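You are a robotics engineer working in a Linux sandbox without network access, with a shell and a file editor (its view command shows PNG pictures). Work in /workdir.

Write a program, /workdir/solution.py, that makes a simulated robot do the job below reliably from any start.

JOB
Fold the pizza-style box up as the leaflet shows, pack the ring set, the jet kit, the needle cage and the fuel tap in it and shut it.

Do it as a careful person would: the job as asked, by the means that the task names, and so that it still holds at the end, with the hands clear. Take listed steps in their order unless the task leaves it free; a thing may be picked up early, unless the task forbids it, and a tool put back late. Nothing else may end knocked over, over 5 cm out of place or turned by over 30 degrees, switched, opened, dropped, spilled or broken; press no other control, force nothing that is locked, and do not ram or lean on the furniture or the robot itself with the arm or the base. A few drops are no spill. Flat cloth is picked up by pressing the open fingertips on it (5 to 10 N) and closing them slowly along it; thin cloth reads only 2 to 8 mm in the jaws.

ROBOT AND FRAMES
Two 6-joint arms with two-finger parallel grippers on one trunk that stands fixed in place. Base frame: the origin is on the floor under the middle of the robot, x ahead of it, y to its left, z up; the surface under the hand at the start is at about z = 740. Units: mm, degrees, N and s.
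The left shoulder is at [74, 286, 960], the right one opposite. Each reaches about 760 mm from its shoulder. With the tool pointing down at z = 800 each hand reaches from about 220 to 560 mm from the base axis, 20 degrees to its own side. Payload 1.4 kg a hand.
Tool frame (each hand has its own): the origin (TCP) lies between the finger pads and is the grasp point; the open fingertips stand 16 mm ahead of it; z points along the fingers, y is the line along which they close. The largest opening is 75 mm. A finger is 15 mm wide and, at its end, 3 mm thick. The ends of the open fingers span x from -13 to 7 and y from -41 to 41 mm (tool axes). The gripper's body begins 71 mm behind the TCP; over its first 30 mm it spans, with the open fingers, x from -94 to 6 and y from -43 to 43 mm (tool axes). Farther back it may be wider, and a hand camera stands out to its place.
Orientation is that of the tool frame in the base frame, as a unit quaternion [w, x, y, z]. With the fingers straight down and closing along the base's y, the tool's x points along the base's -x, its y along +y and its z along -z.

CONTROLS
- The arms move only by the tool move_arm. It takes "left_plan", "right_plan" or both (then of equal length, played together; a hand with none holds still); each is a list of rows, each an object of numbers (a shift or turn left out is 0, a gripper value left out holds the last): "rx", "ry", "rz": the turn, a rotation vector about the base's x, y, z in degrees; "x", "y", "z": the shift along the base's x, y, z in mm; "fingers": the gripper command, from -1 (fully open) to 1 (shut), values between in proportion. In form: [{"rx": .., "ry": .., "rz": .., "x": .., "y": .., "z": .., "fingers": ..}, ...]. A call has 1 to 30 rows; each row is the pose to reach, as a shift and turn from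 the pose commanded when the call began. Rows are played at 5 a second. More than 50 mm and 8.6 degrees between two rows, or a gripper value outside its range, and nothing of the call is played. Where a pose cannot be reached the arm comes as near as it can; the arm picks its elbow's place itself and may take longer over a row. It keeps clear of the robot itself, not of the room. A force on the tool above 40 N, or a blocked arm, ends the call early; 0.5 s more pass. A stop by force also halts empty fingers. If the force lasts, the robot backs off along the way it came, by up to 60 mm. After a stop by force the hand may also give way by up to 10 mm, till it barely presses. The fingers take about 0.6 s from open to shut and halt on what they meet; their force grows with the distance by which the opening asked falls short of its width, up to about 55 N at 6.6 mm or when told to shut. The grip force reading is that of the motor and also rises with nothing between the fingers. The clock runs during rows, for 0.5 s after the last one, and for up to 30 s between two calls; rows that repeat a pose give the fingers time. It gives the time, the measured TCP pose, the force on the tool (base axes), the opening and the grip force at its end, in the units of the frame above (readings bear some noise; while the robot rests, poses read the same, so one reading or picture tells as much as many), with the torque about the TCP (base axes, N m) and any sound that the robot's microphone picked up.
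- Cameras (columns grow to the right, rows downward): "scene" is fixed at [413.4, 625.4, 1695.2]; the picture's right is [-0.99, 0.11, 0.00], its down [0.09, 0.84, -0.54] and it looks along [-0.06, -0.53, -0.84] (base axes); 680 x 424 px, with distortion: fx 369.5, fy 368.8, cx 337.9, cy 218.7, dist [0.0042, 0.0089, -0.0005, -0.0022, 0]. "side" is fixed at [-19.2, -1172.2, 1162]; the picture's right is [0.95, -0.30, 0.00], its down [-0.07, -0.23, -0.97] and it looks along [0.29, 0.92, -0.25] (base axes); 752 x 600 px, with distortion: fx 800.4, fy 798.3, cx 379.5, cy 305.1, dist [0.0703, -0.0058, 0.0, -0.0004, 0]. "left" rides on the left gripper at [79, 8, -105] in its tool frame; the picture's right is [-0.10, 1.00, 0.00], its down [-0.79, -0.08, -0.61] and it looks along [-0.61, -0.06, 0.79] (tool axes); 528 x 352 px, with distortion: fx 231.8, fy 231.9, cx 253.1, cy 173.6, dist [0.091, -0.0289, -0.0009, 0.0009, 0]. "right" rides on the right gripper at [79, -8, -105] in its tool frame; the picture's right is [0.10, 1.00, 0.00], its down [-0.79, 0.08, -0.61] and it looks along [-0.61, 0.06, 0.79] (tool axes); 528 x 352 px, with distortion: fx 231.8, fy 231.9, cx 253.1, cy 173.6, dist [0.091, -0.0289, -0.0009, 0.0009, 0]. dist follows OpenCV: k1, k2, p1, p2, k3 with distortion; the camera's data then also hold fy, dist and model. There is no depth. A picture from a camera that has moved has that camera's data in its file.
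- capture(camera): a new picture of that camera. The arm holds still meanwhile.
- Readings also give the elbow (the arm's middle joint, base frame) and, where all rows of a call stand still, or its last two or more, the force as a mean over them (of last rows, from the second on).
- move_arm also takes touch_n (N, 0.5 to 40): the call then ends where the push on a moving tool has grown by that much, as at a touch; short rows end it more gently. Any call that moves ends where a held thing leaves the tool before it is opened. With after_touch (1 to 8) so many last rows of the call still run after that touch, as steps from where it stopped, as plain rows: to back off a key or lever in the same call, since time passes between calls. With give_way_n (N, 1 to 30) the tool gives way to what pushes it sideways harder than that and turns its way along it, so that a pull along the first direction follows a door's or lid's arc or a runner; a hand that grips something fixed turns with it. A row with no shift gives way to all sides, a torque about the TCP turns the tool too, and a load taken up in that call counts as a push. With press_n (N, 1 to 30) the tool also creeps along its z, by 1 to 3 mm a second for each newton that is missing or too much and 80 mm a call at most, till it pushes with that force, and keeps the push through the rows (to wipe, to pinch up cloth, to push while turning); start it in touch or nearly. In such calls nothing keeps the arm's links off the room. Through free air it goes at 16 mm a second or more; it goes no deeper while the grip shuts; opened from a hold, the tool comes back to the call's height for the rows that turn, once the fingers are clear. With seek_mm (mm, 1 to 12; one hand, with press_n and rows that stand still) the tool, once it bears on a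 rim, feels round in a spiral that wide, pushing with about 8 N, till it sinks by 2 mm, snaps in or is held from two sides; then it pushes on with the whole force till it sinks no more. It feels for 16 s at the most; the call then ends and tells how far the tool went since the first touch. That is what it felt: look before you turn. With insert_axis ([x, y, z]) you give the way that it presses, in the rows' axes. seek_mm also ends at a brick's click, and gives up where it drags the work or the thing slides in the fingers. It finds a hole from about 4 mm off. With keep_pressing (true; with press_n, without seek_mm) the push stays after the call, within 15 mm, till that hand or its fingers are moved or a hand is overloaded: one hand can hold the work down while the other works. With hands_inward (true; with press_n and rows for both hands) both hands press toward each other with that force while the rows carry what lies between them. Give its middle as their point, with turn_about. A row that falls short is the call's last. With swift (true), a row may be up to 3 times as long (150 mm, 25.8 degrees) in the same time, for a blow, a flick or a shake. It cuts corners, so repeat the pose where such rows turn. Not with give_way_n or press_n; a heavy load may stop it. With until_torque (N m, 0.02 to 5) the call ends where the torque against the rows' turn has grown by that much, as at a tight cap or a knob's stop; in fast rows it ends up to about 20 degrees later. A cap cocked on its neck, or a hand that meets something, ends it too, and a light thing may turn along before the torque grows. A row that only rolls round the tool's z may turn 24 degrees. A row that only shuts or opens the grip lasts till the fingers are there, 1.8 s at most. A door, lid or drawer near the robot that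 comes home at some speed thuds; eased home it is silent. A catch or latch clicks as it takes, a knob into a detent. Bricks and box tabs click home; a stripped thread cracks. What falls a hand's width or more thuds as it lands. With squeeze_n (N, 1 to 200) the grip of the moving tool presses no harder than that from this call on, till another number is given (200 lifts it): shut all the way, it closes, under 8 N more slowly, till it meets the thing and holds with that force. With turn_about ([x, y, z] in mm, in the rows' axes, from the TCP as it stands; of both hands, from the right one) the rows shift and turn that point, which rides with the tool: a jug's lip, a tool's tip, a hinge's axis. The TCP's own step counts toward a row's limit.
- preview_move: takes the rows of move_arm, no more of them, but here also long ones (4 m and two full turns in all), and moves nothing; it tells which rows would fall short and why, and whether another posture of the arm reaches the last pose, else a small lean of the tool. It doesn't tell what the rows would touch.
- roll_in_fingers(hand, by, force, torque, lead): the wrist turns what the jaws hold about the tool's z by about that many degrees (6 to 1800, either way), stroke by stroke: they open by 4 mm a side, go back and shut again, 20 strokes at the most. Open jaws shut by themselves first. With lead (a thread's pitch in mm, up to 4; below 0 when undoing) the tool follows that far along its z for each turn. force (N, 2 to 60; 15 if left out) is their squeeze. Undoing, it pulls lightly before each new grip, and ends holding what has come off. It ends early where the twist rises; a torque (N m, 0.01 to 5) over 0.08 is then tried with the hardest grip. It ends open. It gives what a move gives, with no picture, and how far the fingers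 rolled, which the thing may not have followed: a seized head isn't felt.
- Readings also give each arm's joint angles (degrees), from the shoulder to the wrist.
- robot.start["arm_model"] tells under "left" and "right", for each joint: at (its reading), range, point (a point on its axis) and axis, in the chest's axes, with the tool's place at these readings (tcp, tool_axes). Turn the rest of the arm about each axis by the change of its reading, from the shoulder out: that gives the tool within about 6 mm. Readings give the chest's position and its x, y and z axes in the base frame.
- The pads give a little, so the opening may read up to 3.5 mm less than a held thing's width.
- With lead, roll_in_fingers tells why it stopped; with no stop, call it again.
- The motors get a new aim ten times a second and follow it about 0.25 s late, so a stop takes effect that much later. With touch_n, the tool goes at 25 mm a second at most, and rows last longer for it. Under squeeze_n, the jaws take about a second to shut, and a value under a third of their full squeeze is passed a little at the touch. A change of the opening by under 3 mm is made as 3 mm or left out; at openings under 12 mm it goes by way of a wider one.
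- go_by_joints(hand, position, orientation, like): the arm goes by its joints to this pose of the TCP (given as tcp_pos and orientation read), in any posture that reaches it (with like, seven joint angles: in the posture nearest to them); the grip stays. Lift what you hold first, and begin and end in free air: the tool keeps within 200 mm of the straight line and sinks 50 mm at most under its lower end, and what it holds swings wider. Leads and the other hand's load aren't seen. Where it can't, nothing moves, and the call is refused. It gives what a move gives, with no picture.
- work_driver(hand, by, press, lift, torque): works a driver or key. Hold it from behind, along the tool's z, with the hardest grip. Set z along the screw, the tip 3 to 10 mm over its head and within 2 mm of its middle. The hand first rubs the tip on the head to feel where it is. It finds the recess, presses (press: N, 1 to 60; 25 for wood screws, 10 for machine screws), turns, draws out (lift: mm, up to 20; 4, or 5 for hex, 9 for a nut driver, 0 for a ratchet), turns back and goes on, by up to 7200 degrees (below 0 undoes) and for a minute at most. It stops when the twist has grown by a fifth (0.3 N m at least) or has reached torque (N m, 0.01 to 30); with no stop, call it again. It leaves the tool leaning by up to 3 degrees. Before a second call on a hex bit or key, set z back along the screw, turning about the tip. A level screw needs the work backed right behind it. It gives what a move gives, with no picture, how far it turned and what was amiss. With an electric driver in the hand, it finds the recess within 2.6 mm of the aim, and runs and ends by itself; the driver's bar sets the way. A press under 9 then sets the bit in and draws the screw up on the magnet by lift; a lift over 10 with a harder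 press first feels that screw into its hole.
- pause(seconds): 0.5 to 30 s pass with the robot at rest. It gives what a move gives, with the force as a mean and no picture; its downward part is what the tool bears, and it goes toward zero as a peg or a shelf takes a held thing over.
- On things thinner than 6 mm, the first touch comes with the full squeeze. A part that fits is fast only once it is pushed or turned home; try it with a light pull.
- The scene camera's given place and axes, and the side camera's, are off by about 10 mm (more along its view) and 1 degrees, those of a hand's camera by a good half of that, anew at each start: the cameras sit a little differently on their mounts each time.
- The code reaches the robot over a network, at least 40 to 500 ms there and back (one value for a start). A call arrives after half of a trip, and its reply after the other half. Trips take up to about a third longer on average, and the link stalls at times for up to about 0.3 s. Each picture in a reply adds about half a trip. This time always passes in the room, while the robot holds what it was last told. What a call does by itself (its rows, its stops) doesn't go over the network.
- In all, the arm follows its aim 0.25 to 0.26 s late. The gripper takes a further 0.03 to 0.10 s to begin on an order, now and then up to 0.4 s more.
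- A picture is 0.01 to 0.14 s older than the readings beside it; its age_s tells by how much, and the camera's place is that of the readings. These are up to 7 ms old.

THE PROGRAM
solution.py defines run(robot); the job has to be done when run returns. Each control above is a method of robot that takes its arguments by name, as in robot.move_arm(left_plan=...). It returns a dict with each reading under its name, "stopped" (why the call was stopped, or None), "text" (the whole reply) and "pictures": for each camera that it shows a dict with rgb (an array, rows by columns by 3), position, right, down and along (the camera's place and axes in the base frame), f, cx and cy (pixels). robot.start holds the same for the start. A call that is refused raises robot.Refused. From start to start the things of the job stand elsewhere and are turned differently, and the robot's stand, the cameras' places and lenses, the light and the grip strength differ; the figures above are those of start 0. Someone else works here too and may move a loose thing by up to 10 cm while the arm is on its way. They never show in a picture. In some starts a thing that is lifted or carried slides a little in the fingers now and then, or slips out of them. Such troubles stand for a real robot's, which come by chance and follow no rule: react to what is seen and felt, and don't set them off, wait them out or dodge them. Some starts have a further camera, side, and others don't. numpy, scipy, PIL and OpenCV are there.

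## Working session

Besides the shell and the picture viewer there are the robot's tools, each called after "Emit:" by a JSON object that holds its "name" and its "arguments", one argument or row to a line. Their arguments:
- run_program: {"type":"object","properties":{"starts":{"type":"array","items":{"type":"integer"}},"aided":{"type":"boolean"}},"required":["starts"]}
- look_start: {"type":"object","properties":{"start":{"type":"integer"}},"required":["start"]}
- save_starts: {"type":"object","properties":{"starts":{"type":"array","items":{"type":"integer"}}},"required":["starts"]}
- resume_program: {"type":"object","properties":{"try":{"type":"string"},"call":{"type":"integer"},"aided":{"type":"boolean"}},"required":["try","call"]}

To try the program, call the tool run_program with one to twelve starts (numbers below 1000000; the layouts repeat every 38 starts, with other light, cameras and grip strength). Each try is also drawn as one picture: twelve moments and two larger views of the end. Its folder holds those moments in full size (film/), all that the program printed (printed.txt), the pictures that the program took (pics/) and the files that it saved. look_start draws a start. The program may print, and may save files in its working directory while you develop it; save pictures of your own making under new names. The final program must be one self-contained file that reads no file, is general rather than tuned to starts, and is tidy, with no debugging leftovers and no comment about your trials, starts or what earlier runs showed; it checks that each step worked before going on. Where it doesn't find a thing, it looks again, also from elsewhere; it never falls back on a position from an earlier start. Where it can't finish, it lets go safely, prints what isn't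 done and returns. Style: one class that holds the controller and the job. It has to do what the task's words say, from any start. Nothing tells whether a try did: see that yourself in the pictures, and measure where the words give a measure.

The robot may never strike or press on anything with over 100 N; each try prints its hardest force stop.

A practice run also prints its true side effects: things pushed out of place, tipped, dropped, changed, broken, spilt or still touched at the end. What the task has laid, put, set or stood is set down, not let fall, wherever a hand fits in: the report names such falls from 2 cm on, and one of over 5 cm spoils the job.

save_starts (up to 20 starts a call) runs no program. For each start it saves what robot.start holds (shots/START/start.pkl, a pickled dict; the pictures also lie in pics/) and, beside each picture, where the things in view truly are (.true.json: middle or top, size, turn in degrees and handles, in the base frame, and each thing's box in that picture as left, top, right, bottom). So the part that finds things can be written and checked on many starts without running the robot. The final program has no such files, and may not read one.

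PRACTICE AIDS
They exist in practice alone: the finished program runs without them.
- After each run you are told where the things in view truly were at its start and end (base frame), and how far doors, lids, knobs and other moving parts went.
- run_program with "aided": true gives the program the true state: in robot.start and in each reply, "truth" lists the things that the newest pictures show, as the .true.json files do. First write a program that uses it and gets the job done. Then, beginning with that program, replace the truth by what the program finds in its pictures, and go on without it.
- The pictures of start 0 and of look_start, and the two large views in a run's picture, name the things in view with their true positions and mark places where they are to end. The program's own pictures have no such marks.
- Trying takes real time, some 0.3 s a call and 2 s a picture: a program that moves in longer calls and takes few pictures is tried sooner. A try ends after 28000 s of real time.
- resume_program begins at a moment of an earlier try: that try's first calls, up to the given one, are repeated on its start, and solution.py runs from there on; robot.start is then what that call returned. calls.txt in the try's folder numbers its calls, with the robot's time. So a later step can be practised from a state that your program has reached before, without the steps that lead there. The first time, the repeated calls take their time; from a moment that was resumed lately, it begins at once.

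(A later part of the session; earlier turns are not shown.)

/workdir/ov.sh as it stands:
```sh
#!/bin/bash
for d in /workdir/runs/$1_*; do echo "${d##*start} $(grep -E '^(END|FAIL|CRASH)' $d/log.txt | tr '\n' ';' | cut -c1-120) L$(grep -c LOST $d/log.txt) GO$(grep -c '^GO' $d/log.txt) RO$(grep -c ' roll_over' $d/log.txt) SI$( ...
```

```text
truly, at the end (base frame, mm): pizza-style box middle [385.0, 14.0, 741.0], turned -4.0 degrees; ring set middle [363.0, 62.0, 752.0], turned -4.0 degrees; pizza-style box inside top [385.0, 16.0, 743.0], turned -4.0 degrees; jet kit middle [350.0, -11.0, 753.0], turned -94.0 degrees; needle cage middle [427.0, 58.0, 753.0], turned 86.0 degrees; fuel tap middle [417.0, -12.0, 753.0], turned -95.0 degrees; pizza-style box left back ear middle [332.0, 107.0, 766.0], turned to 89.4 degrees (shut 90.0, open 0.0); pizza-style box wall top middle [378.0, -74.0, 791.0], turned to 89.7 degrees (shut 90.0, open 0.0); pizza-style box back wall middle [392.0, 107.0, 766.0], turned to 87.3 degrees (shut 90.0, open 0.0); pizza-style box front wall middle [378.0, -77.0, 766.0], turned to 89.4 degrees (shut 90.0, open 0.0); pizza-style box left front ear middle [321.0, -69.0, 766.0], turned to 89.6 degrees (shut 90.0, open 0.0); pizza-style box inner wall middle [378.0, -70.0, 766.0], turned to 89.5 degrees (shut 90.0, open 0.0); pizza-style box lid flap middle [379.0, -65.0, 775.0], turned to 88.2 degrees (shut 90.0, open 0.0); pizza-style box right front ear middle [435.0, -78.0, 766.0], turned to 89.6 degrees (shut 90.0, open 0.0); pizza-style box right back ear middle [450.0, 98.0, 766.0], turned to 89.4 degrees (shut 90.0, open 0.0); pizza-style box left lid wing middle [302.0, 24.0, 774.0], turned to 87.8 degrees (shut 90.0, open 0.0)
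truly, parts that move: pizza-style box left front ear turns from 90 (shut) to 0 (open) degrees: -0 at the start, -4.2 to 142.3 on the way, 89.6 at the end; pizza-style box left side turns from 90 (shut) to 0 (open) degrees: 0 at the start, 0 to 136.6 on the way, 89.5 at the end; pizza-style box left back ear turns from 90 (shut) to 0 (open) degrees: 0 at the start, -4.1 to 165.5 on the way, 89.4 at the end; pizza-style box front wall turns from 90 (shut) to 0 (open) degrees: -0 at the start, -0.7 to 90.8 on the way, 89.4 at the end; pizza-style box wall top turns from 90 (shut) to 0 (open) degrees: -0 at the start, -0.1 to 91.7 on the way, 89.7 at the end; pizza-style box inner wall turns from 90 (shut) to 0 (open) degrees: 0 at the start, -0.1 to 124.8 on the way, 89.5 at the end; pizza-style box back wall turns from 90 (shut) to 0 (open) degrees: -0 at the start, -1.2 to 90.5 on the way, 87.3 at the end; pizza-style box left lid wing turns from 90 (shut) to 0 (open) degrees: 0 at the start, 0 to 163.8 on the way, 87.8 at the end

start 230: the program ran to its end; ended at 1164 s after 476 calls; force stops 1, the hardest at 40 N; side effects: none; picture: runs/086_start230/film.png
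truly, at the start (base frame, mm): pizza-style box middle [451.0, 95.0, 741.0], turned -21.0 degrees; ring set middle [455.0, -300.0, 749.0], turned -6.0 degrees; pizza-style box inside top [451.0, 97.0, 743.0], turned -21.0 degrees; jet kit middle [373.0, -216.0, 750.0], turned -78.0 degrees; needle cage middle [653.0, -106.0, 750.0], turned -114.0 degrees; fuel tap middle [577.0, -380.0, 750.0], turned -29.0 degrees; pizza-style box left front ear middle [305.0, 26.0, 741.0], turned to -0.0 degrees (shut 90.0, open 0.0); pizza-style box left side middle [347.0, 135.0, 741.0], turned to 0.0 degrees (shut 90.0, open 0.0); pizza-style box front wall middle [408.0, -13.0, 741.0], turned to -0.0 degrees (shut 90.0, open 0.0); pizza-style box wall top middle [398.0, -39.0, 741.0], turned to -0.0 degrees (shut 90.0, open 0.0); pizza-style box inner wall middle [388.0, -65.0, 741.0], turned to 0.0 degrees (shut 90.0, open 0.0); pizza-style box left back ear middle [389.0, 243.0, 741.0], turned to 0.0 degrees (shut 90.0, open 0.0); pizza-style box right front ear middle [511.0, -55.0, 741.0], turned to -0.0 degrees (shut 90.0, open 0.0); pizza-style box back wall middle [493.0, 203.0, 741.0], turned to -0.0 degrees (shut 90.0, open 0.0); pizza-style box right side middle [554.0, 55.0, 741.0], turned to 0.0 degrees (shut 90.0, open 0.0); pizza-style box left lid wing middle [440.0, 346.0, 741.0], turned to 0.0 degrees (shut 90.0, open 0.0)
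truly, at the end (base frame, mm): pizza-style box middle [401.0, -38.0, 741.0], turned -9.0 degrees; ring set middle [377.0, 2.0, 752.0], turned 84.0 degrees; pizza-style box inside top [401.0, -36.0, 743.0], turned -9.0 degrees; jet kit middle [364.0, -63.0, 753.0], turned -98.0 degrees; needle cage middle [445.0, -4.0, 753.0], turned -98.0 degrees; fuel tap middle [431.0, -71.0, 753.0], turned 81.0 degrees; pizza-style box wall top middle [387.0, -125.0, 791.0], turned to 85.4 degrees (shut 90.0, open 0.0); pizza-style box front wall middle [387.0, -128.0, 766.0], turned to 89.4 degrees (shut 90.0, open 0.0); pizza-style box left front ear middle [330.0, -116.0, 767.0], turned to 89.6 degrees (shut 90.0, open 0.0); pizza-style box inner wall middle [388.0, -121.0, 767.0], turned to 93.7 degrees (shut 90.0, open 0.0); pizza-style box right front ear middle [444.0, -134.0, 767.0], turned to 89.6 degrees (shut 90.0, open 0.0); pizza-style box left lid wing middle [329.0, 44.0, 857.0], turned to 84.2 degrees (shut 90.0, open 0.0); pizza-style box lid middle [415.0, 50.0, 861.0], turned to 59.2 degrees (shut 90.0, open 0.0); pizza-style box left back ear middle [356.0, 59.0, 766.0], turned to 89.6 degrees (shut 90.0, open 0.0); pizza-style box back wall middle [418.0, 67.0, 761.0], turned to 52.9 degrees (shut 90.0, open 0.0); pizza-style box left side middle [315.0, -24.0, 766.0], turned to 89.0 degrees (shut 90.0, open 0.0)
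truly, parts that move: pizza-style box left front ear turns from 90 (shut) to 0 (open) degrees: -0 at the start, -4.3 to 142 on the way, 89.6 at the end; pizza-style box left side turns from 90 (shut) to 0 (open) degrees: 0 at the start, 0 to 136.7 on the way, 89 at the end; pizza-style box front wall turns from 90 (shut) to 0 (open) degrees: -0 at the start, -0.2 to 90.7 on the way, 89.4 at the end; pizza-style box wall top turns from 90 (shut) to 0 (open) degrees: -0 at the start, -0.1 to 90.6 on the way, 85.4 at the end; pizza-style box inner wall turns from 90 (shut) to 0 (open) degrees: 0 at the start, -0.1 to 125.3 on the way, 93.7 at the end; pizza-style box left back ear turns from 90 (shut) to 0 (open) degrees: 0 at the start, -4.3 to 164.7 on the way, 89.6 at the end; pizza-style box right front ear turns from 90 (shut) to 0 (open) degrees: -0 at the start, -1.6 to 142.8 on the way, 89.6 at the end; pizza-style box back wall turns from 90 (shut) to 0 (open) degrees: -0 at the start, -0.9 to 90.5 on the way, 52.9 at the end

start 212: the program ran to its end; ended at 932 s after 419 calls; force stops 2, the hardest at 40 N; side effects: none; picture: runs/086_start212/film.png
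truly, at the start (base frame, mm): pizza-style box middle [352.0, 84.0, 741.0], turned -9.0 degrees; ring set middle [278.0, -266.0, 749.0], turned 68.0 degrees; pizza-style box inside top [353.0, 86.0, 743.0], turned -9.0 degrees; jet kit middle [369.0, -171.0, 750.0], turned 162.0 degrees; needle cage middle [487.0, -108.0, 750.0], turned 75.0 degrees; fuel tap middle [364.0, -267.0, 750.0], turned 72.0 degrees; pizza-style box inner wall middle [325.0, -85.0, 741.0], turned to 0.0 degrees (shut 90.0, open 0.0); pizza-style box left side middle [242.0, 101.0, 741.0], turned to 0.0 degrees (shut 90.0, open 0.0); pizza-style box left front ear middle [224.0, -15.0, 741.0], turned to -0.0 degrees (shut 90.0, open 0.0); pizza-style box wall top middle [330.0, -58.0, 741.0], turned to -0.0 degrees (shut 90.0, open 0.0); pizza-style box front wall middle [334.0, -31.0, 741.0], turned to -0.0 degrees (shut 90.0, open 0.0); pizza-style box right front ear middle [443.0, -49.0, 741.0], turned to -0.0 degrees (shut 90.0, open 0.0); pizza-style box left back ear middle [261.0, 216.0, 741.0], turned to 0.0 degrees (shut 90.0, open 0.0); pizza-style box back wall middle [371.0, 199.0, 741.0], turned to -0.0 degrees (shut 90.0, open 0.0); pizza-style box right side middle [462.0, 67.0, 741.0], turned to 0.0 degrees (shut 90.0, open 0.0); pizza-style box right back ear middle [480.0, 181.0, 741.0], turned to 0.0 degrees (shut 90.0, open 0.0)
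truly, at the end (base frame, mm): pizza-style box middle [379.0, 10.0, 741.0], turned -4.0 degrees; ring set middle [354.0, 53.0, 752.0], turned 83.0 degrees; pizza-style box inside top [379.0, 11.0, 743.0], turned -4.0 degrees; jet kit middle [344.0, -14.0, 753.0], turned -94.0 degrees; needle cage middle [421.0, 51.0, 753.0], turned 84.0 degrees; fuel tap middle [413.0, -16.0, 753.0], turned 86.0 degrees; pizza-style box left back ear middle [327.0, 102.0, 766.0], turned to 90.6 degrees (shut 90.0, open 0.0); pizza-style box wall top middle [372.0, -79.0, 791.0], turned to 89.9 degrees (shut 90.0, open 0.0); pizza-style box back wall middle [386.0, 101.0, 766.0], turned to 90.1 degrees (shut 90.0, open 0.0); pizza-style box front wall middle [372.0, -82.0, 766.0], turned to 89.4 degrees (shut 90.0, open 0.0); pizza-style box inner wall middle [373.0, -75.0, 766.0], turned to 89.3 degrees (shut 90.0, open 0.0); pizza-style box lid flap middle [373.0, -71.0, 764.0], turned to 88.2 degrees (shut 90.0, open 0.0); pizza-style box right front ear middle [430.0, -83.0, 766.0], turned to 89.6 degrees (shut 90.0, open 0.0); pizza-style box right back ear middle [445.0, 93.0, 766.0], turned to 89.7 degrees (shut 90.0, open 0.0); pizza-style box left lid wing middle [297.0, 18.0, 768.0], turned to 87.9 degrees (shut 90.0, open 0.0); pizza-style box left side middle [293.0, 16.0, 766.0], turned to 89.6 degrees (shut 90.0, open 0.0)
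truly, parts that move: pizza-style box inner wall turns from 90 (shut) to 0 (open) degrees: 0 at the start, -0.2 to 125.3 on the way, 89.3 at the end; pizza-style box left side turns from 90 (shut) to 0 (open) degrees: 0 at the start, 0 to 136.1 on the way, 89.6 at the end; pizza-style box left front ear turns from 90 (shut) to 0 (open) degrees: -0 at the start, -3.2 to 142.5 on the way, 89.6 at the end; pizza-style box wall top turns from 90 (shut) to 0 (open) degrees: -0 at the start, -0 to 92.8 on the way, 89.9 at the end; pizza-style box front wall turns from 90 (shut) to 0 (open) degrees: -0 at the start, -0.2 to 91 on the way, 89.4 at the end; pizza-style box right front ear turns from 90 (shut) to 0 (open) degrees: -0 at the start, -10.8 to 142.3 on the way, 89.6 at the end; pizza-style box left back ear turns from 90 (shut) to 0 (open) degrees: 0 at the start, -3.1 to 165.2 on the way, 90.6 at the end; pizza-style box back wall turns from 90 (shut) to 0 (open) degrees: -0 at the start, -1.3 to 90.5 on the way, 90.1 at the end

start 213: the program ran to its end; ended at 926 s after 428 calls; force stops 0; side effects: none; picture: runs/086_start213/film.png
truly, at the start (base frame, mm): pizza-style box middle [394.0, 290.0, 741.0], turned 26.0 degrees; ring set middle [323.0, 13.0, 749.0], turned 55.0 degrees; pizza-style box inside top [393.0, 291.0, 743.0], turned 26.0 degrees; jet kit middle [348.0, -144.0, 750.0], turned 69.0 degrees; needle cage middle [485.0, -44.0, 750.0], turned 136.0 degrees; fuel tap middle [398.0, -252.0, 750.0], turned 118.0 degrees; pizza-style box left front ear middle [344.0, 136.0, 741.0], turned to -0.0 degrees (shut 90.0, open 0.0); pizza-style box left side middle [293.0, 242.0, 741.0], turned to 0.0 degrees (shut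 90.0, open 0.0); pizza-style box front wall middle [444.0, 185.0, 741.0], turned to -0.0 degrees (shut 90.0, open 0.0); pizza-style box wall top middle [456.0, 160.0, 741.0], turned to -0.0 degrees (shut 90.0, open 0.0); pizza-style box inner wall middle [468.0, 135.0, 741.0], turned to 0.0 degrees (shut 90.0, open 0.0); pizza-style box left back ear middle [244.0, 346.0, 741.0], turned to 0.0 degrees (shut 90.0, open 0.0); pizza-style box right front ear middle [545.0, 232.0, 741.0], turned to -0.0 degrees (shut 90.0, open 0.0); pizza-style box back wall middle [343.0, 395.0, 741.0], turned to -0.0 degrees (shut 90.0, open 0.0); pizza-style box right side middle [494.0, 338.0, 741.0], turned to 0.0 degrees (shut 90.0, open 0.0); pizza-style box left lid wing middle [203.0, 454.0, 741.0], turned to 0.0 degrees (shut 90.0, open 0.0)
truly, at the end (base frame, mm): pizza-style box middle [382.0, 7.0, 741.0], turned -8.0 degrees; ring set middle [358.0, 47.0, 752.0], turned 84.0 degrees; pizza-style box inside top [382.0, 9.0, 743.0], turned -8.0 degrees; jet kit middle [343.0, -19.0, 753.0], turned 82.0 degrees; needle cage middle [425.0, 47.0, 753.0], turned -97.0 degrees; fuel tap middle [411.0, -25.0, 753.0], turned -99.0 degrees; pizza-style box left back ear middle [335.0, 102.0, 766.0], turned to 91.1 degrees (shut 90.0, open 0.0); pizza-style box wall top middle [370.0, -80.0, 791.0], turned to 88.3 degrees (shut 90.0, open 0.0); pizza-style box back wall middle [395.0, 98.0, 766.0], turned to 89.6 degrees (shut 90.0, open 0.0); pizza-style box front wall middle [369.0, -84.0, 766.0], turned to 89.4 degrees (shut 90.0, open 0.0); pizza-style box left front ear middle [313.0, -72.0, 766.0], turned to 89.6 degrees (shut 90.0, open 0.0); pizza-style box inner wall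 middle [370.0, -77.0, 767.0], turned to 90.9 degrees (shut 90.0, open 0.0); pizza-style box lid flap middle [371.0, -73.0, 766.0], turned to 88.2 degrees (shut 90.0, open 0.0); pizza-style box right front ear middle [427.0, -88.0, 766.0], turned to 89.6 degrees (shut 90.0, open 0.0); pizza-style box right back ear middle [453.0, 87.0, 766.0], turned to 89.6 degrees (shut 90.0, open 0.0); pizza-style box left lid wing middle [300.0, 21.0, 769.0], turned to 87.8 degrees (shut 90.0, open 0.0)
truly, parts that move: pizza-style box left front ear turns from 90 (shut) to 0 (open) degrees: -0 at the start, -1.4 to 142 on the way, 89.6 at the end; pizza-style box left side turns from 90 (shut) to 0 (open) degrees: 0 at the start, 0 to 134.6 on the way, 89.6 at the end; pizza-style box front wall turns from 90 (shut) to 0 (open) degrees: -0 at the start, -0.2 to 90.7 on the way, 89.4 at the end; pizza-style box wall top turns from 90 (shut) to 0 (open) degrees: -0 at the start, -0.1 to 90.2 on the way, 88.3 at the end; pizza-style box inner wall turns from 90 (shut) to 0 (open) degrees: 0 at the start, 0 to 127.3 on the way, 90.9 at the end; pizza-style box left back ear turns from 90 (shut) to 0 (open) degrees: 0 at the start, -1.4 to 165.3 on the way, 91.1 at the end; pizza-style box right front ear turns from 90 (shut) to 0 (open) degrees: -0 at the start, -10.5 to 142.2 on the way, 89.6 at the end; pizza-style box back wall turns from 90 (shut) to 0 (open) degrees: -0 at the start, -1.5 to 90.6 on the way, 89.6 at the end

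start 214: the program ran to its end; ended at 1025 s after 465 calls; force stops 1, the hardest at 40 N; side effects: none; picture: runs/086_start214/film.png
truly, at the start (base frame, mm): pizza-style box middle [320.0, 168.0, 741.0], turned -1.0 degrees; ring set middle [318.0, -157.0, 749.0], turned 147.0 degrees; pizza-style box inside top [320.0, 170.0, 743.0], turned -1.0 degrees; jet kit middle [442.0, -137.0, 750.0], turned -17.0 degrees; needle cage middle [480.0, -52.0, 750.0], turned -112.0 degrees; fuel tap middle [471.0, -254.0, 750.0], turned -25.0 degrees; pizza-style box front wall middle [318.0, 52.0, 741.0], turned to -0.0 degrees (shut 90.0, open 0.0); pizza-style box left front ear middle [207.0, 52.0, 741.0], turned to -0.0 degrees (shut 90.0, open 0.0); pizza-style box wall top middle [318.0, 24.0, 741.0], turned to -0.0 degrees (shut 90.0, open 0.0); pizza-style box inner wall middle [318.0, -3.0, 741.0], turned to 0.0 degrees (shut 90.0, open 0.0); pizza-style box left side middle [208.0, 170.0, 741.0], turned to 0.0 degrees (shut 90.0, open 0.0); pizza-style box right front ear middle [429.0, 50.0, 741.0], turned to -0.0 degrees (shut 90.0, open 0.0); pizza-style box right side middle [431.0, 167.0, 741.0], turned to 0.0 degrees (shut 90.0, open 0.0); pizza-style box back wall middle [321.0, 285.0, 741.0], turned to -0.0 degrees (shut 90.0, open 0.0); pizza-style box left back ear middle [210.0, 285.0, 741.0], turned to 0.0 degrees (shut 90.0, open 0.0); pizza-style box right back ear middle [432.0, 283.0, 741.0], turned to 0.0 degrees (shut 90.0, open 0.0)
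truly, at the end (base frame, mm): pizza-style box middle [384.0, 15.0, 741.0], turned -7.0 degrees; ring set middle [361.0, 60.0, 752.0], turned 173.0 degrees; pizza-style box inside top [384.0, 17.0, 743.0], turned -7.0 degrees; jet kit middle [347.0, -9.0, 753.0], turned 81.0 degrees; needle cage middle [429.0, 53.0, 753.0], turned -98.0 degrees; fuel tap middle [414.0, -13.0, 753.0], turned 83.0 degrees; pizza-style box left back ear middle [336.0, 110.0, 766.0], turned to 89.4 degrees (shut 90.0, open 0.0); pizza-style box wall top middle [373.0, -73.0, 791.0], turned to 86.9 degrees (shut 90.0, open 0.0); pizza-style box back wall middle [395.0, 107.0, 766.0], turned to 87.4 degrees (shut 90.0, open 0.0); pizza-style box front wall middle [372.0, -76.0, 766.0], turned to 89.4 degrees (shut 90.0, open 0.0); pizza-style box left front ear middle [316.0, -65.0, 766.0], turned to 89.6 degrees (shut 90.0, open 0.0); pizza-style box inner wall middle [373.0, -69.0, 767.0], turned to 92.3 degrees (shut 90.0, open 0.0); pizza-style box lid flap middle [374.0, -64.0, 773.0], turned to 87.6 degrees (shut 90.0, open 0.0); pizza-style box right front ear middle [430.0, -80.0, 766.0], turned to 89.6 degrees (shut 90.0, open 0.0); pizza-style box right back ear middle [454.0, 96.0, 766.0], turned to 89.4 degrees (shut 90.0, open 0.0); pizza-style box left lid wing middle [302.0, 29.0, 772.0], turned to 88.5 degrees (shut 90.0, open 0.0)
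truly, parts that move: pizza-style box front wall turns from 90 (shut) to 0 (open) degrees: -0 at the start, -0.2 to 90.7 on the way, 89.4 at the end; pizza-style box left front ear turns from 90 (shut) to 0 (open) degrees: -0 at the start, -4.9 to 142.3 on the way, 89.6 at the end; pizza-style box wall top turns from 90 (shut) to 0 (open) degrees: -0 at the start, -0 to 89.9 on the way, 86.9 at the end; pizza-style box inner wall turns from 90 (shut) to 0 (open) degrees: 0 at the start, -0.2 to 124.4 on the way, 92.3 at the end; pizza-style box left side turns from 90 (shut) to 0 (open) degrees: 0 at the start, 0 to 137 on the way, 89.6 at the end; pizza-style box right front ear turns from 90 (shut) to 0 (open) degrees: -0 at the start, -11.5 to 143.1 on the way, 89.6 at the end; pizza-style box right side turns from 90 (shut) to 0 (open) degrees: 0 at the start, 0 to 140.3 on the way, 89.6 at the end; pizza-style box back wall turns from 90 (shut) to 0 (open) degrees: -0 at the start, -0.7 to 90.5 on the way, 87.4 at the end

start 215: the program ran to its end; ended at 927 s after 397 calls; force stops 1, the hardest at 40 N; side effects: none; picture: runs/086_start215/film.png
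truly, at the start (base frame, mm): pizza-style box middle [414.0, 176.0, 741.0], turned 0.0 degrees; ring set middle [355.0, -169.0, 749.0], turned -61.0 degrees; pizza-style box inside top [414.0, 178.0, 743.0], turned 0.0 degrees; jet kit middle [374.0, -304.0, 750.0], turned 171.0 degrees; needle cage middle [468.0, -80.0, 750.0], turned 162.0 degrees; fuel tap middle [489.0, -255.0, 750.0], turned -147.0 degrees; pizza-style box left front ear middle [304.0, 58.0, 741.0], turned to -0.0 degrees (shut 90.0, open 0.0); pizza-style box left side middle [303.0, 176.0, 741.0], turned to 0.0 degrees (shut 90.0, open 0.0); pizza-style box front wall middle [415.0, 60.0, 741.0], turned to -0.0 degrees (shut 90.0, open 0.0); pizza-style box wall top middle [415.0, 32.0, 741.0], turned to -0.0 degrees (shut 90.0, open 0.0); pizza-style box inner wall middle [415.0, 4.0, 741.0], turned to 0.0 degrees (shut 90.0, open 0.0); pizza-style box left back ear middle [303.0, 291.0, 741.0], turned to 0.0 degrees (shut 90.0, open 0.0); pizza-style box right front ear middle [526.0, 59.0, 741.0], turned to -0.0 degrees (shut 90.0, open 0.0); pizza-style box right side middle [525.0, 176.0, 741.0], turned to 0.0 degrees (shut 90.0, open 0.0); pizza-style box back wall middle [414.0, 292.0, 741.0], turned to -0.0 degrees (shut 90.0, open 0.0); pizza-style box right back ear middle [525.0, 292.0, 741.0], turned to 0.0 degrees (shut 90.0, open 0.0)
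truly, at the end (base frame, mm): pizza-style box middle [385.0, -3.0, 741.0], turned -9.0 degrees; ring set middle [362.0, 46.0, 752.0], turned -10.0 degrees; pizza-style box inside top [386.0, -2.0, 743.0], turned -9.0 degrees; fuel tap middle [414.0, -32.0, 753.0], turned -99.0 degrees; pizza-style box left back ear middle [341.0, 93.0, 766.0], turned to 89.6 degrees (shut 90.0, open 0.0); pizza-style box wall top middle [371.0, -91.0, 791.0], turned to 88.8 degrees (shut 90.0, open 0.0); pizza-style box back wall middle [400.0, 87.0, 766.0], turned to 89.9 degrees (shut 90.0, open 0.0); pizza-style box front wall middle [371.0, -94.0, 766.0], turned to 89.4 degrees (shut 90.0, open 0.0); pizza-style box left front ear middle [315.0, -82.0, 766.0], turned to 89.6 degrees (shut 90.0, open 0.0); pizza-style box inner wall middle [372.0, -87.0, 767.0], turned to 90.3 degrees (shut 90.0, open 0.0); pizza-style box lid flap middle [373.0, -83.0, 764.0], turned to 87.9 degrees (shut 90.0, open 0.0); pizza-style box right front ear middle [428.0, -100.0, 766.0], turned to 89.6 degrees (shut 90.0, open 0.0); pizza-style box right back ear middle [458.0, 75.0, 766.0], turned to 89.8 degrees (shut 90.0, open 0.0); pizza-style box left lid wing middle [304.0, 12.0, 768.0], turned to 87.9 degrees (shut 90.0, open 0.0); pizza-style box left side middle [300.0, 10.0, 766.0], turned to 89.4 degrees (shut 90.0, open 0.0); leaflet middle [683.0, 203.0, 873.0], turned -98.0 degrees
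truly, parts that move: pizza-style box left front ear turns from 90 (shut) to 0 (open) degrees: -0 at the start, -0.7 to 142.3 on the way, 89.6 at the end; pizza-style box left side turns from 90 (shut) to 0 (open) degrees: 0 at the start, 0 to 131.5 on the way, 89.4 at the end; pizza-style box front wall turns from 90 (shut) to 0 (open) degrees: -0 at the start, -0.2 to 91.7 on the way, 89.4 at the end; pizza-style box wall top turns from 90 (shut) to 0 (open) degrees: -0 at the start, -0.4 to 92.4 on the way, 88.8 at the end; pizza-style box inner wall turns from 90 (shut) to 0 (open) degrees: 0 at the start, -0.1 to 124.4 on the way, 90.3 at the end; pizza-style box left back ear turns from 90 (shut) to 0 (open) degrees: 0 at the start, -0.7 to 165.2 on the way, 89.6 at the end; pizza-style box right front ear turns from 90 (shut) to 0 (open) degrees: -0 at the start, -4.7 to 142.1 on the way, 89.6 at the end; pizza-style box right side turns from 90 (shut) to 0 (open) degrees: 0 at the start, 0 to 135.4 on the way, 89.5 at the end

start 216: the program ran to its end; ended at 1041 s after 469 calls; force stops 1, the hardest at 40 N; side effects: none; picture: runs/086_start216/film.png
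truly, at the start (base frame, mm): pizza-style box middle [336.0, 251.0, 741.0], turned -16.0 degrees; ring set middle [412.0, -114.0, 749.0], turned -97.0 degrees; pizza-style box inside top [336.0, 253.0, 743.0], turned -16.0 degrees; jet kit middle [360.0, -309.0, 750.0], turned -164.0 degrees; needle cage middle [279.0, -165.0, 750.0], turned 99.0 degrees; fuel tap middle [542.0, -193.0, 750.0], turned 89.0 degrees; pizza-style box front wall middle [304.0, 139.0, 741.0], turned to -0.0 degrees (shut 90.0, open 0.0); pizza-style box wall top middle [296.0, 113.0, 741.0], turned to -0.0 degrees (shut 90.0, open 0.0); pizza-style box right side middle [443.0, 221.0, 741.0], turned to 0.0 degrees (shut 90.0, open 0.0); pizza-style box right front ear middle [410.0, 108.0, 741.0], turned to -0.0 degrees (shut 90.0, open 0.0); pizza-style box inner wall middle [289.0, 86.0, 741.0], turned to 0.0 degrees (shut 90.0, open 0.0); pizza-style box left side middle [229.0, 282.0, 741.0], turned to 0.0 degrees (shut 90.0, open 0.0); pizza-style box left front ear middle [197.0, 169.0, 741.0], turned to -0.0 degrees (shut 90.0, open 0.0); pizza-style box back wall middle [368.0, 363.0, 741.0], turned to -0.0 degrees (shut 90.0, open 0.0); pizza-style box right back ear middle [474.0, 332.0, 741.0], turned to 0.0 degrees (shut 90.0, open 0.0); pizza-style box left back ear middle [261.0, 393.0, 741.0], turned to 0.0 degrees (shut 90.0, open 0.0)
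truly, at the end (base frame, mm): pizza-style box middle [375.0, -2.0, 741.0], turned -8.0 degrees; ring set middle [352.0, 42.0, 752.0], turned -8.0 degrees; pizza-style box inside top [375.0, 0.0, 743.0], turned -8.0 degrees; fuel tap middle [408.0, -28.0, 753.0], turned 80.0 degrees; pizza-style box left back ear middle [330.0, 94.0, 766.0], turned to 89.4 degrees (shut 90.0, open 0.0); pizza-style box wall top middle [362.0, -89.0, 791.0], turned to 89.2 degrees (shut 90.0, open 0.0); pizza-style box front wall middle [362.0, -93.0, 766.0], turned to 89.4 degrees (shut 90.0, open 0.0); pizza-style box back wall middle [389.0, 90.0, 766.0], turned to 87.5 degrees (shut 90.0, open 0.0); pizza-style box left front ear middle [305.0, -81.0, 766.0], turned to 89.6 degrees (shut 90.0, open 0.0); pizza-style box inner wall middle [363.0, -85.0, 766.0], turned to 90.0 degrees (shut 90.0, open 0.0); pizza-style box lid flap middle [363.0, -81.0, 767.0], turned to 86.1 degrees (shut 90.0, open 0.0); pizza-style box right front ear middle [419.0, -98.0, 766.0], turned to 89.6 degrees (shut 90.0, open 0.0); pizza-style box right back ear middle [447.0, 77.0, 766.0], turned to 89.4 degrees (shut 90.0, open 0.0); pizza-style box left lid wing middle [295.0, 14.0, 770.0], turned to 89.5 degrees (shut 90.0, open 0.0); pizza-style box left side middle [289.0, 11.0, 766.0], turned to 89.6 degrees (shut 90.0, open 0.0); pizza-style box lid middle [376.0, 5.0, 789.0], turned to 93.6 degrees (shut 90.0, open 0.0)
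truly, parts that move: pizza-style box front wall turns from 90 (shut) to 0 (open) degrees: -0 at the start, -0.3 to 90.8 on the way, 89.4 at the end; pizza-style box wall top turns from 90 (shut) to 0 (open) degrees: -0 at the start, -0.8 to 91.2 on the way, 89.2 at the end; pizza-style box right side turns from 90 (shut) to 0 (open) degrees: 0 at the start, 0 to 140.9 on the way, 89.7 at the end; pizza-style box right front ear turns from 90 (shut) to 0 (open) degrees: -0 at the start, -12.9 to 142.3 on the way, 89.6 at the end; pizza-style box inner wall turns from 90 (shut) to 0 (open) degrees: 0 at the start, -0.1 to 125.3 on the way, 90 at the end; pizza-style box left side turns from 90 (shut) to 0 (open) degrees: 0 at the start, 0 to 139.8 on the way, 89.6 at the end; pizza-style box left front ear turns from 90 (shut) to 0 (open) degrees: -0 at the start, -10.5 to 142.6 on the way, 89.6 at the end; pizza-style box back wall turns from 90 (shut) to 0 (open) degrees: -0 at the start, -1.1 to 90.5 on the way, 87.5 at the end
```

```bash
cd /workdir; ./ov.sh 086; awk '/MARK pack_parts/{f=1} f' runs/086_start230/log.txt | sed -E 's/ a\[[^]]*\]//; s/\[.stopped in row ([0-9]+) \((right|left) hand\): (.{12}).*/STOP \1 \3/; s/ [0-9]+s / /' | cut -c1-140
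```

```text
212 END ok; L0 GO20 RO15 SI18 SH3 WT=90 BW=90 LID=92 FL=88 
213 END ok; L0 GO21 RO13 SI20 SH2 WT=88 BW=90 LID=92 FL=88 
214 END ok; L1 GO21 RO35 SI16 SH2 WT=87 BW=87 LID=92 FL=88 
215 END ok; L0 GO20 RO9 SI17 SH2 WT=89 BW=90 LID=92 FL=88 
216 END ok; L0 GO26 RO13 SI16 SH4 WT=89 BW=88 LID=94 FL=86 
227 END ok; L0 GO23 RO15 SI18 SH2 WT=88 BW=87 LID=92 FL=88 
229 END ok; L0 GO24 RO11 SI14 SH2 WT=90 BW=87 LID=91 FL=88 
230 FAIL shut shut the lid;END ok; L9 GO22 RO13 SI14 SH5 WT=85 BW=53 LID=59 
243 END ok; L1 GO25 RO19 SI24 SH2 WT=88 BW=87 LID=92 FL=88 
245 END ok; L0 GO20 RO13 SI31 SH2 WT=89 BW=88 LID=94 FL=86 
249 END ok; L3 GO21 RO13 SI18 SH2 WT=88 BW=87 LID=91 FL=88 
281 END ok; L0 GO24 RO11 SI22 SH2 WT=90 BW=87 LID=92 FL=88 
MARK pack_parts call 402 21:38:47 [388. 13. -5.] LS=89 RS=89 LFE=90 RFE=90 LBE=90 RBE=89 FW=89 WT=88 IW=91 BW=32 LW=88 RW=93 FL=63
403 travel l:[-2 346 30] e[-2 -2 -4] F[-1 -1 2] w0/42 D9 |
404 get_behind l:[-2 297 28] e[-2 -5 -1] F[8 6 -4] w0/42 D11 |
405 travel r:[0 -125 47] e[0 2 -8] F[1 0 3] w0/42 D6 |
406 look r 0.64 d [3. -1. -0.] boxerr [-10. -3. -2.] |
407 lower_lid r:[-8 -109 39] e[-8 1 -7] F[-4 -2 3] w0/42 D9 |
408 lower_lid l:[1 72 124] e[1 2 3] F[0 1 -3] w0/42 D10 | BW=90 LID=26
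409 lower_lid l:[1 74 75] e[1 2 5] F[-8 3 3] w75/0 D11 | 391 13 -7 ring[366 57 752 84 0] need[433 50 753 -96 0] LID=65
410 lower_lid r:[-1 -116 73] e[-1 1 -4] F[-6 -3 1] w0/42 D2 |
411 tuck_flap r:[0 -83 72] e[0 6 -5] F[-6 -5 0] w0/42 D16 | FL=94
412 tuck_flap r:[2 -74 77] e[2 11 -3] F[-5 -5 -1] w0/42 D15 | LID=63 FL=108
413 tuck_flap l:[1 74 66] e[1 5 3] F[-4 5 13] w75/0 D46 | LID=74 FL=117
414 tuck_flap r:[-1 -128 100] e[-1 -1 0] F[5 2 0] w0/42 D5 | LID=85 FL=48
415 tuck_flap l:[1 72 55] e[1 5 0] F[-5 4 12] w75/0 D41 | LID=86 FL=36
416 tuck_flap r:[-6 -71 92] e[-6 4 -4] F[-6 -5 0] w0/42 D7 | FL=34
417 tuck_flap r:[-5 -75 60] e[-5 1 -8] F[1 2 16] w0/41 D68 | BW=89 LID=93 FL=-69
418 unclamp l:[0 206 185] e[0 2 0] F[0 1 -4] w75/0 D13 | LID=95
419 tuck_flap r:[4 -134 129] e[4 2 0] F[6 3 -2] w0/42 D10 | 390 11 -6 fuel[421 -18 753 83 0] LID=58 FL=-4
420 travel r:[1 -115 160] e[1 1 -5] F[0 -1 -3] w40/0 D17 | LID=56
421 look r 0.65 d [-3. 3. 0.] boxerr [-9. -5. -2.] LID~48(56) FL~70(-4) |
422 travel l:[-1 353 34] e[-1 5 0] F[-7 -6 3] w0/42 D10 |
423 get_behind l:[-1 301 27] e[-1 -2 -2] F[1 1 1] w0/43 D9 | BW=50
424 travel r:[0 -126 50] e[0 1 -5] F[1 1 3] w0/43 D6 |
425 look r 0.57 d [2. -1. -0.] boxerr [-8. -3. -2.] BW~56(50) |
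426 lower_lid r:[-7 -108 44] e[-7 2 -3] F[-6 -2 3] w0/43 D6 |
427 lower_lid l:[0 81 123] e[0 5 10] F[-1 3 -1] w0/42 D9 | 392 10 -7 jet [356 -13 753 -97 0] need[434 47 753 -96 0] BW=63 LID=61
428 lower_lid l:[11 91 101] e[11 20 32] F[-6 16 14] w75/0 D44 | 399 -4 -11 ring[378 41 752 80 0] jet [362 -26 753 -100 0] need[444 29 753 -1
429 lower_lid r:[1 -130 64] e[1 -13 -12] F[-3 -6 0] w0/44 D16 | 398 -20 -10 ring[375 22 752 82 0] jet [361 -44 753 -99 0] need[442 14 753 -9
430 unclamp l:[-2 209 202] e[-2 1 3] F[-9 -2 -3] w75/0 D9 | 396 -14 -9 ring[372 27 752 83 0] jet [360 -39 753 -98 0] need[440 21 753 -98 0] 
431 travel r:[2 -112 164] e[2 4 -2] F[-2 -2 -3] w40/0 D13 |
432 look r 0.36 LOST d [0. 0. 0.] boxerr [-14. 21. 1.] LID~90(58) FL~88(-4) |
433 travel l:[-169 187 264] e[-3 2 5] F[4 0 2] w75/0 D5 |
434 travel r:[-110 -287 262] e[-1 -1 -2] F[3 3 3] w40/0 D7 | LBE=89 BW=52
436 look l 0.71 d [-12. 15. 1.] boxerr [-12. 5. 0.] FL~72(-4) |
436 look r 0.42 LOST d [0. 0. 0.] boxerr [-12. 5. 0.] FL~72(-4) |
436 look l 0.70 d [-5. -4. 0.] boxerr [-15. -3. -1.] FL~72(-4) |
436 look r 0.39 LOST d [0. 0. 0.] boxerr [-15. -3. -1.] FL~72(-4) |
437 travel l:[2 353 37] e[2 6 3] F[-8 -6 3] w0/42 D12 | RBE=89 RW=88
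438 get_behind l:[1 300 31] e[1 -3 2] F[-1 -1 2] w0/42 D12 |
439 travel r:[-1 -130 52] e[-1 -2 -3] F[1 0 4] w0/43 D3 |
440 look r 0.57 d [-3. 10. -0.] boxerr [-12. -0. -1.] |
441 lower_lid r:[3 -108 46] e[3 1 0] F[-2 -1 4] w0/43 D5 |
442 lower_lid l:[0 86 112] e[0 5 8] F[-1 3 -1] w0/42 D10 | LBE=97 BW=62 LID=62
443 lower_lid l:[1 69 74] e[1 -3 5] F[-7 0 1] w75/0 D11 | LBE=89 BW=85 LID=72
444 lower_lid r:[0 -114 75] e[0 3 -2] F[-6 -4 0] w0/43 D3 |
445 tuck_flap r:[4 -82 78] e[4 7 2] F[-5 -6 2] w0/43 D11 | 398 -10 -8 ring[374 30 752 84 0] jet [362 -36 753 -97 0] need[442 24 753 -97 0] f
446 tuck_flap r:[2 -74 80] e[5 12 5] F[-5 -6 3] w0/43 D10 | FL=-44
447 tuck_flap l:[1 71 62] e[1 2 -1] F[-7 3 12] w75/0 D47 | BW=86 LID=83 FL=-74
448 tuck_flap r:[2 -127 99] e[2 -1 -1] F[5 3 -1] w0/43 D9 | 397 -5 -9 ring[373 35 752 83 0] jet [360 -32 753 -98 0] need[440 29 753 -98 0] f
449 tuck_flap l:[-1 74 51] e[-1 6 -4] F[-6 5 12] w75/0 D40 |
450 tuck_flap r:[-1 -72 91] e[-1 3 -4] F[-7 -5 1] w0/44 D2 |
451 tuck_flap r:[0 -76 60] e[0 0 -8] F[2 2 18] w0/42 D67 | FL=-58
452 unclamp l:[-1 207 187] e[-1 3 2] F[0 0 -3] w75/0 D13 | LW=88
453 tuck_flap r:[1 -136 129] e[1 -1 0] F[5 4 0] w0/43 D7 | BW=51 LID=57 FL=-5
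454 travel r:[1 -113 165] e[1 3 0] F[0 -1 -4] w40/0 D11 |
455 look r 0.49 d [-6. -6. 1.] boxerr [-6. -3. -0.] BW~58(51) LID~48(57) RW~92(88) FL~74(-5) |
FAIL shut shut the lid
456 travel l:[-183 197 264] e[-1 2 4] F[4 0 3] w75/0 D6 |
457 travel r:[-111 -273 264] e[2 1 0] F[3 2 2] w40/0 D10 |
459 look l 0.69 d [5. -2. -2.] boxerr [-8. -1. 0.] LID~53(57) RW~92(88) FL~72(-5) |
459 look r 0.42 LOST d [0. 0. 0.] boxerr [-8. -1. 0.] LID~53(57) RW~92(88) FL~72(-5) |
459 look l 0.68 d [10. 11. -1.] boxerr [-10. 2. -1.] BW~55(51) LID~53(57) LW~84(88) RW~92(88) FL~72(-5) |
459 look r 0.41 LOST d [0. 0. 0.] boxerr [-10. 2. -1.] BW~55(51) LID~53(57) LW~84(88) RW~92(88) FL~72(-5) |
460 travel l:[-1 348 32] e[-1 1 -2] F[-9 -6 3] w0/43 D8 |
461 get_behind l:[-2 297 26] e[-2 -5 -3] F[1 0 1] w0/43 D7 |
462 travel r:[-1 -128 50] e[-1 0 -6] F[0 1 3] w0/44 D3 |
463 look r 0.58 d [4. -0. 0.] boxerr [-14. 3. 0.] BW~55(51) |
464 lower_lid r:[2 -107 44] e[2 3 -2] F[-5 -3 3] w0/43 D5 |
465 lower_lid l:[-1 72 129] e[-1 2 8] F[-2 2 0] w0/43 D8 | BW=61 LID=62
466 lower_lid l:[6 85 105] e[6 14 36] F[-5 15 15] w74/0 D44 | 403 -16 -10 ring[380 26 752 82 0] jet [366 -41 753 -99 0] need[448 17 753 -99 
467 lower_lid r:[1 -115 73] e[1 2 -4] F[-5 -2 0] w0/43 D1 | 402 -31 -9 ring[378 9 752 83 0] jet [365 -57 753 -98 0] need[446 3 753 -98 0] fu
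468 unclamp l:[1 210 199] e[1 2 0] F[-9 -2 -3] w74/0 D5 | 401 -38 -9 ring[377 2 752 84 0] jet [364 -63 753 -98 0] need[445 -4 753 -98 0] fue
469 travel r:[0 -116 166] e[0 0 0] F[0 -2 -4] w40/0 D11 |
470 look r 0.35 LOST d [0. 0. 0.] boxerr [-18. 35. 0.] LID~90(59) RW~92(84) FL~88(-5) |
471 travel l:[-172 190 264] e[-2 0 5] F[4 1 3] w74/0 D6 |
472 travel r:[-103 -277 264] e[2 -3 1] F[4 3 3] w40/0 D8 | LBE=90 BW=53
474 look l 0.61 d [-10. 26. -4.] boxerr [-11. 10. 0.] BW~61(53) LID~52(59) FL~72(-5) |
474 look r 0.39 LOST d [0. 0. 0.] boxerr [-11. 10. 0.] BW~61(53) LID~52(59) FL~72(-5) |
474 look l 0.63 d [1. 2. -0.] boxerr [-11. 2. -0.] BW~88(53) LID~91(59) FL~89(-5) |
474 look r 0.39 LOST d [0. 0. 0.] boxerr [-11. 2. -0.] BW~88(53) LID~91(59) FL~89(-5) |
MARK shut call 474 21:43:04 [401. -38. -9.] LS=89 RS=89 LFE=90 RFE=90 LBE=90 RBE=109 FW=89 WT=85 IW=94 BW=53 LID=59 LW=84 RW=84 FL=-5
475 travel l:[-161 416 193] e[-3 -1 4] F[4 3 2] w74/0 D5 |
476 travel r:[-35 -371 187] e[-4 2 -4] F[0 1 3] w40/0 D6 |
MARK retire call 476 21:43:12 [401. -38. -9.] LS=89 RS=89 LFE=90 RFE=90 LBE=90 RBE=109 FW=89 WT=85 IW=94 BW=53 LID=59 LW=84 RW=84 FL=-5
END ok
```

```bash
cd /workdir; cat src/h_lid.py
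```

```text
    def raise_lid(self):
        """Takes the lid by its flap and stands it up with the back wall."""
        hand, flap = "left", self.angles()["lid flap"]
        steps = [(a, 8 * min(1, a / 40), max(60, flap - a)) for a in np.linspace(0, 64, 13)]

        def poses(grip):
            return [self.edge_grip("lid flap", *grip, f, f - 90, 16, {"back wall": wall, "lid": lid}) for wall, lid, f in steps]

        def ways():
            obstacles = [self.obstacles(dict(zip(("back wall", "lid", "lid flap"), step)), ["lid flap", "lid"]) for step in steps[::6]]
            scores = {grip: self.rate(hand, poses(grip)[::6], 20, obstacles)[0] for grip in product((-1, 1), range(-30, 31, 15), (0,))}
            return [(score - abs(grip[1]) / 10, grip) for grip, score in scores.items() if score > 0]

        grip = self.within_reach(ways, "reach the lid's flap")
        self.hold_down("right", vec(0, -45, CARD), rx(20) @ DOWN)
        if self.take_wall(hand, "lid flap", grip):
            self.follow(hand, poses(grip)[1:], rest=2)
            self.follow(hand, poses(grip)[-2:4:-1])
        p, R = self.pose(hand)
        self.follow(hand, [(p - R[:, 2] * z, R) for z in (0, 0, 15, 35, 55)], 30, free=True, squeeze_n=200)
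        for name, angle, spread in (("back wall", 18, 8), ("lid", 2, 4), ("lid flap", 64, 6)):
            self.expect(name, angle, spread)
        self.look(hand, [{"back wall": a} for a in (0, 35)])

    def pointer(self, tip, tilt):
        """The pose whose fingertips lie at a place, pointing down and by the tilt toward the lid's crease."""
        R = rx(tilt) @ DOWN
        return tip - R @ (0, 0, TIP), R

    def on_lid(self, wall, lid, reach, off):
        """The place so far along the lid from its crease and so far off its outer face."""
        middle, _, out, up = crease("lid", {"back wall": wall})
        return middle + (out * cos(lid) + up * sin(lid)) * reach + (out * sin(lid) - up * cos(lid)) * (off + CARD / 2)

    def pusher(self, total, low=65, off=0):
        """The pose that pushes on the lid's back when its two creases add up to an angle.

        Once the lid is up, it pushes so low, counted from the lid's crease."""
        wall = np.interp(total, (0, 40, 115), (0, 40, 90))
        reach = np.interp(total, (20, 45, 75), (148, 120, low))
        tip = self.on_lid(wall, total - wall, reach, off + np.interp(total, (20, 50), (12, 3)))
        return self.pointer(tip, -np.interp(total, (25, 45, 80, 130), (58, 65, 65, 30)))

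    def get_behind(self):
        """Puts the left hand's fingers under the lid's end."""
        p, R = self.pusher(12, off=9)
        self.travel("left", self.nearest("left", p + (0, 45, 5), R), 0)
        self.go("left", p, R, free=True)

    def stand_lid(self, low):
        """Pushes the back wall upright, so that it and the lid stay well up."""
        if self.holder != "right":
            self.hold_down("right", vec(0, -45, CARD), rx(20) @ DOWN)
        self.get_behind()
        self.follow("left", [self.pusher(a, low) for a in np.linspace(18, 116, 14)])
        p, R = self.pusher(12, off=9)
        back = [self.pusher(a, low) for a in np.linspace(110, 18, 11)]
        self.follow("left", back + [(p, R), (p + (0, 45, 5), R)], free=True)
        self.let_go()
        p, R = self.pose("right")
        self.follow("right", [(p + UP * 25, R), (p + (0, 10, 60), R), (p + (0, 30, 90), R)], rest=2, free=True)
        self.doubt(PLACE, (4, 4, 1.5))
        self.expect("back wall", 33, 7)
        self.expect("lid", 3, 5)
        self.look("right", [{"back wall": wall, "lid": lid} for wall, lid in ((15, 2), (15, 28), (30, 28))])

    def clamp(self, lid, width=OPEN, behind=0):
        """The pose with one fingertip on the lid and, when wide open, the other so far behind the back wall."""
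        front = self.on_lid(90, lid, 65 - behind, 2)
        R = rx(-np.degrees(np.arccos((96 + behind - front[1]) / OPEN)) if width == OPEN else -38) @ DOWN
        return front - R @ (0, -width / 2, TIP), R

    def lower_lid(self, low, behind):
        """Pushes the lid over while the right hand stops the box; True if the flap came down before the front wall."""
        self.get_behind()
        self.holder = "left"
        if not self.approach("right", *self.pointer(vec(0, -115, 45), 50), 0):
            return False
        self.go("right", *self.pointer(vec(0, -97, 36), 50), free=True)
        self.follow("left", [self.pusher(a, low) for a in np.linspace(18, 122, 14)])
        lids, widths = (38, 44, 50, 54, 57, 60, 64, 68, 72), (20, 40, 60, *[OPEN] * 6)
        steps = zip(lids, widths, behind * vec(0, 0.4, 0.8, 1, 1, 1, 0.7, 0.35, 0))
        self.follow("left", [self.clamp(*step) for step in steps], widths)
        rising = (-105, 42, 45), (-115, 55, 37), (-115, 62, 30), (-110, 62, 25)
        self.follow("right", [self.pointer(vec(0, y, z), tilt) for y, z, tilt in rising], free=True)
        return self.pose("left")[0][2] - self.clamp(72)[0][2] + self.lag("left") < 31

    def tuck_flap(self):
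        """Steers the flap in behind the front wall with the right hand while the left one presses the lid down."""
        self.steer("right", [self.pointer(vec(0, y, 62), 25) for y in (-100, -90, -82, -76, -74)], [0] * 5,
                   [vec(0, f, 0, 0, 0, TIP) for f in (0, 1.2, 2.4, 4, 4)], (3,))
        self.follow("left", [self.clamp(a) for a in (75, 78, 81)], load=[vec(0, 0, -f, 0, -37, TIP) for f in (3, 6, 9)])
        self.go("right", *self.pointer(vec(0, -120, 85), 25), load=np.zeros(6))
        self.follow("left", [self.clamp(a) for a in (84, 87, 90)], load=vec(0, 0, -9, 0, -37, TIP))
        self.go("right", *self.pointer(vec(0, -70, 80), 20))
        poses, loads = self.landing(self.pointer(vec(0, -70, 53), 20), vec(0, 0, TIP), 14, 22)
        self.follow("right", poses, load=loads, rest=3)
        self.unclamp()
        self.follow("right", [self.pointer(vec(0, -70 - z, 53 + z), 20) for z in (0, 0, 10, 30, 60)], load=np.zeros(6))

    def unclamp(self):
        """Takes the left hand off the lid, up and back."""
        (p, R), self.holder = self.pose("left", self.aim["left"]), None
        self.follow("left", [(p + vec(0, 0.4 + z / 200, 1) * z, R) for z in (0, 5, 15, 30, 60, 95, 130)], load=np.zeros(6), rest=3)

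    def shut(self):
        """Lowers the lid and tucks its flap in, till the box is seen to be shut."""
        for low, behind in ((65, 10), (55, 18), (45, 18)):
            self.slide("lid", 2.5)
            if self.lower_lid(low, behind):
                self.tuck_flap()
            elif self.holder:
                self.unclamp()
            self.travel("right", self.nearest("right", *self.pointer(vec(0, -110, 150), 20)), 40)
            self.doubt(PLACE, (5, 8, 2))
            for name, angle in (("back wall", 87), ("lid", 90), ("lid flap", 88)):
                self.expect(name, angle, 10)
            sprung = [(87, 78, 70), *((wall, lid, 70) for wall in (25, 40, 60) for lid in (5, 30, 50))]
            self.look("right", [dict(zip(("back wall", "lid", "lid flap"), angles)) for angles in sprung])
            if min(self.angles()["back wall"], self.angles()["lid"]) > 82 and self.angles()["lid flap"] > 60:
                return
        raise RuntimeError("shut the lid")
```

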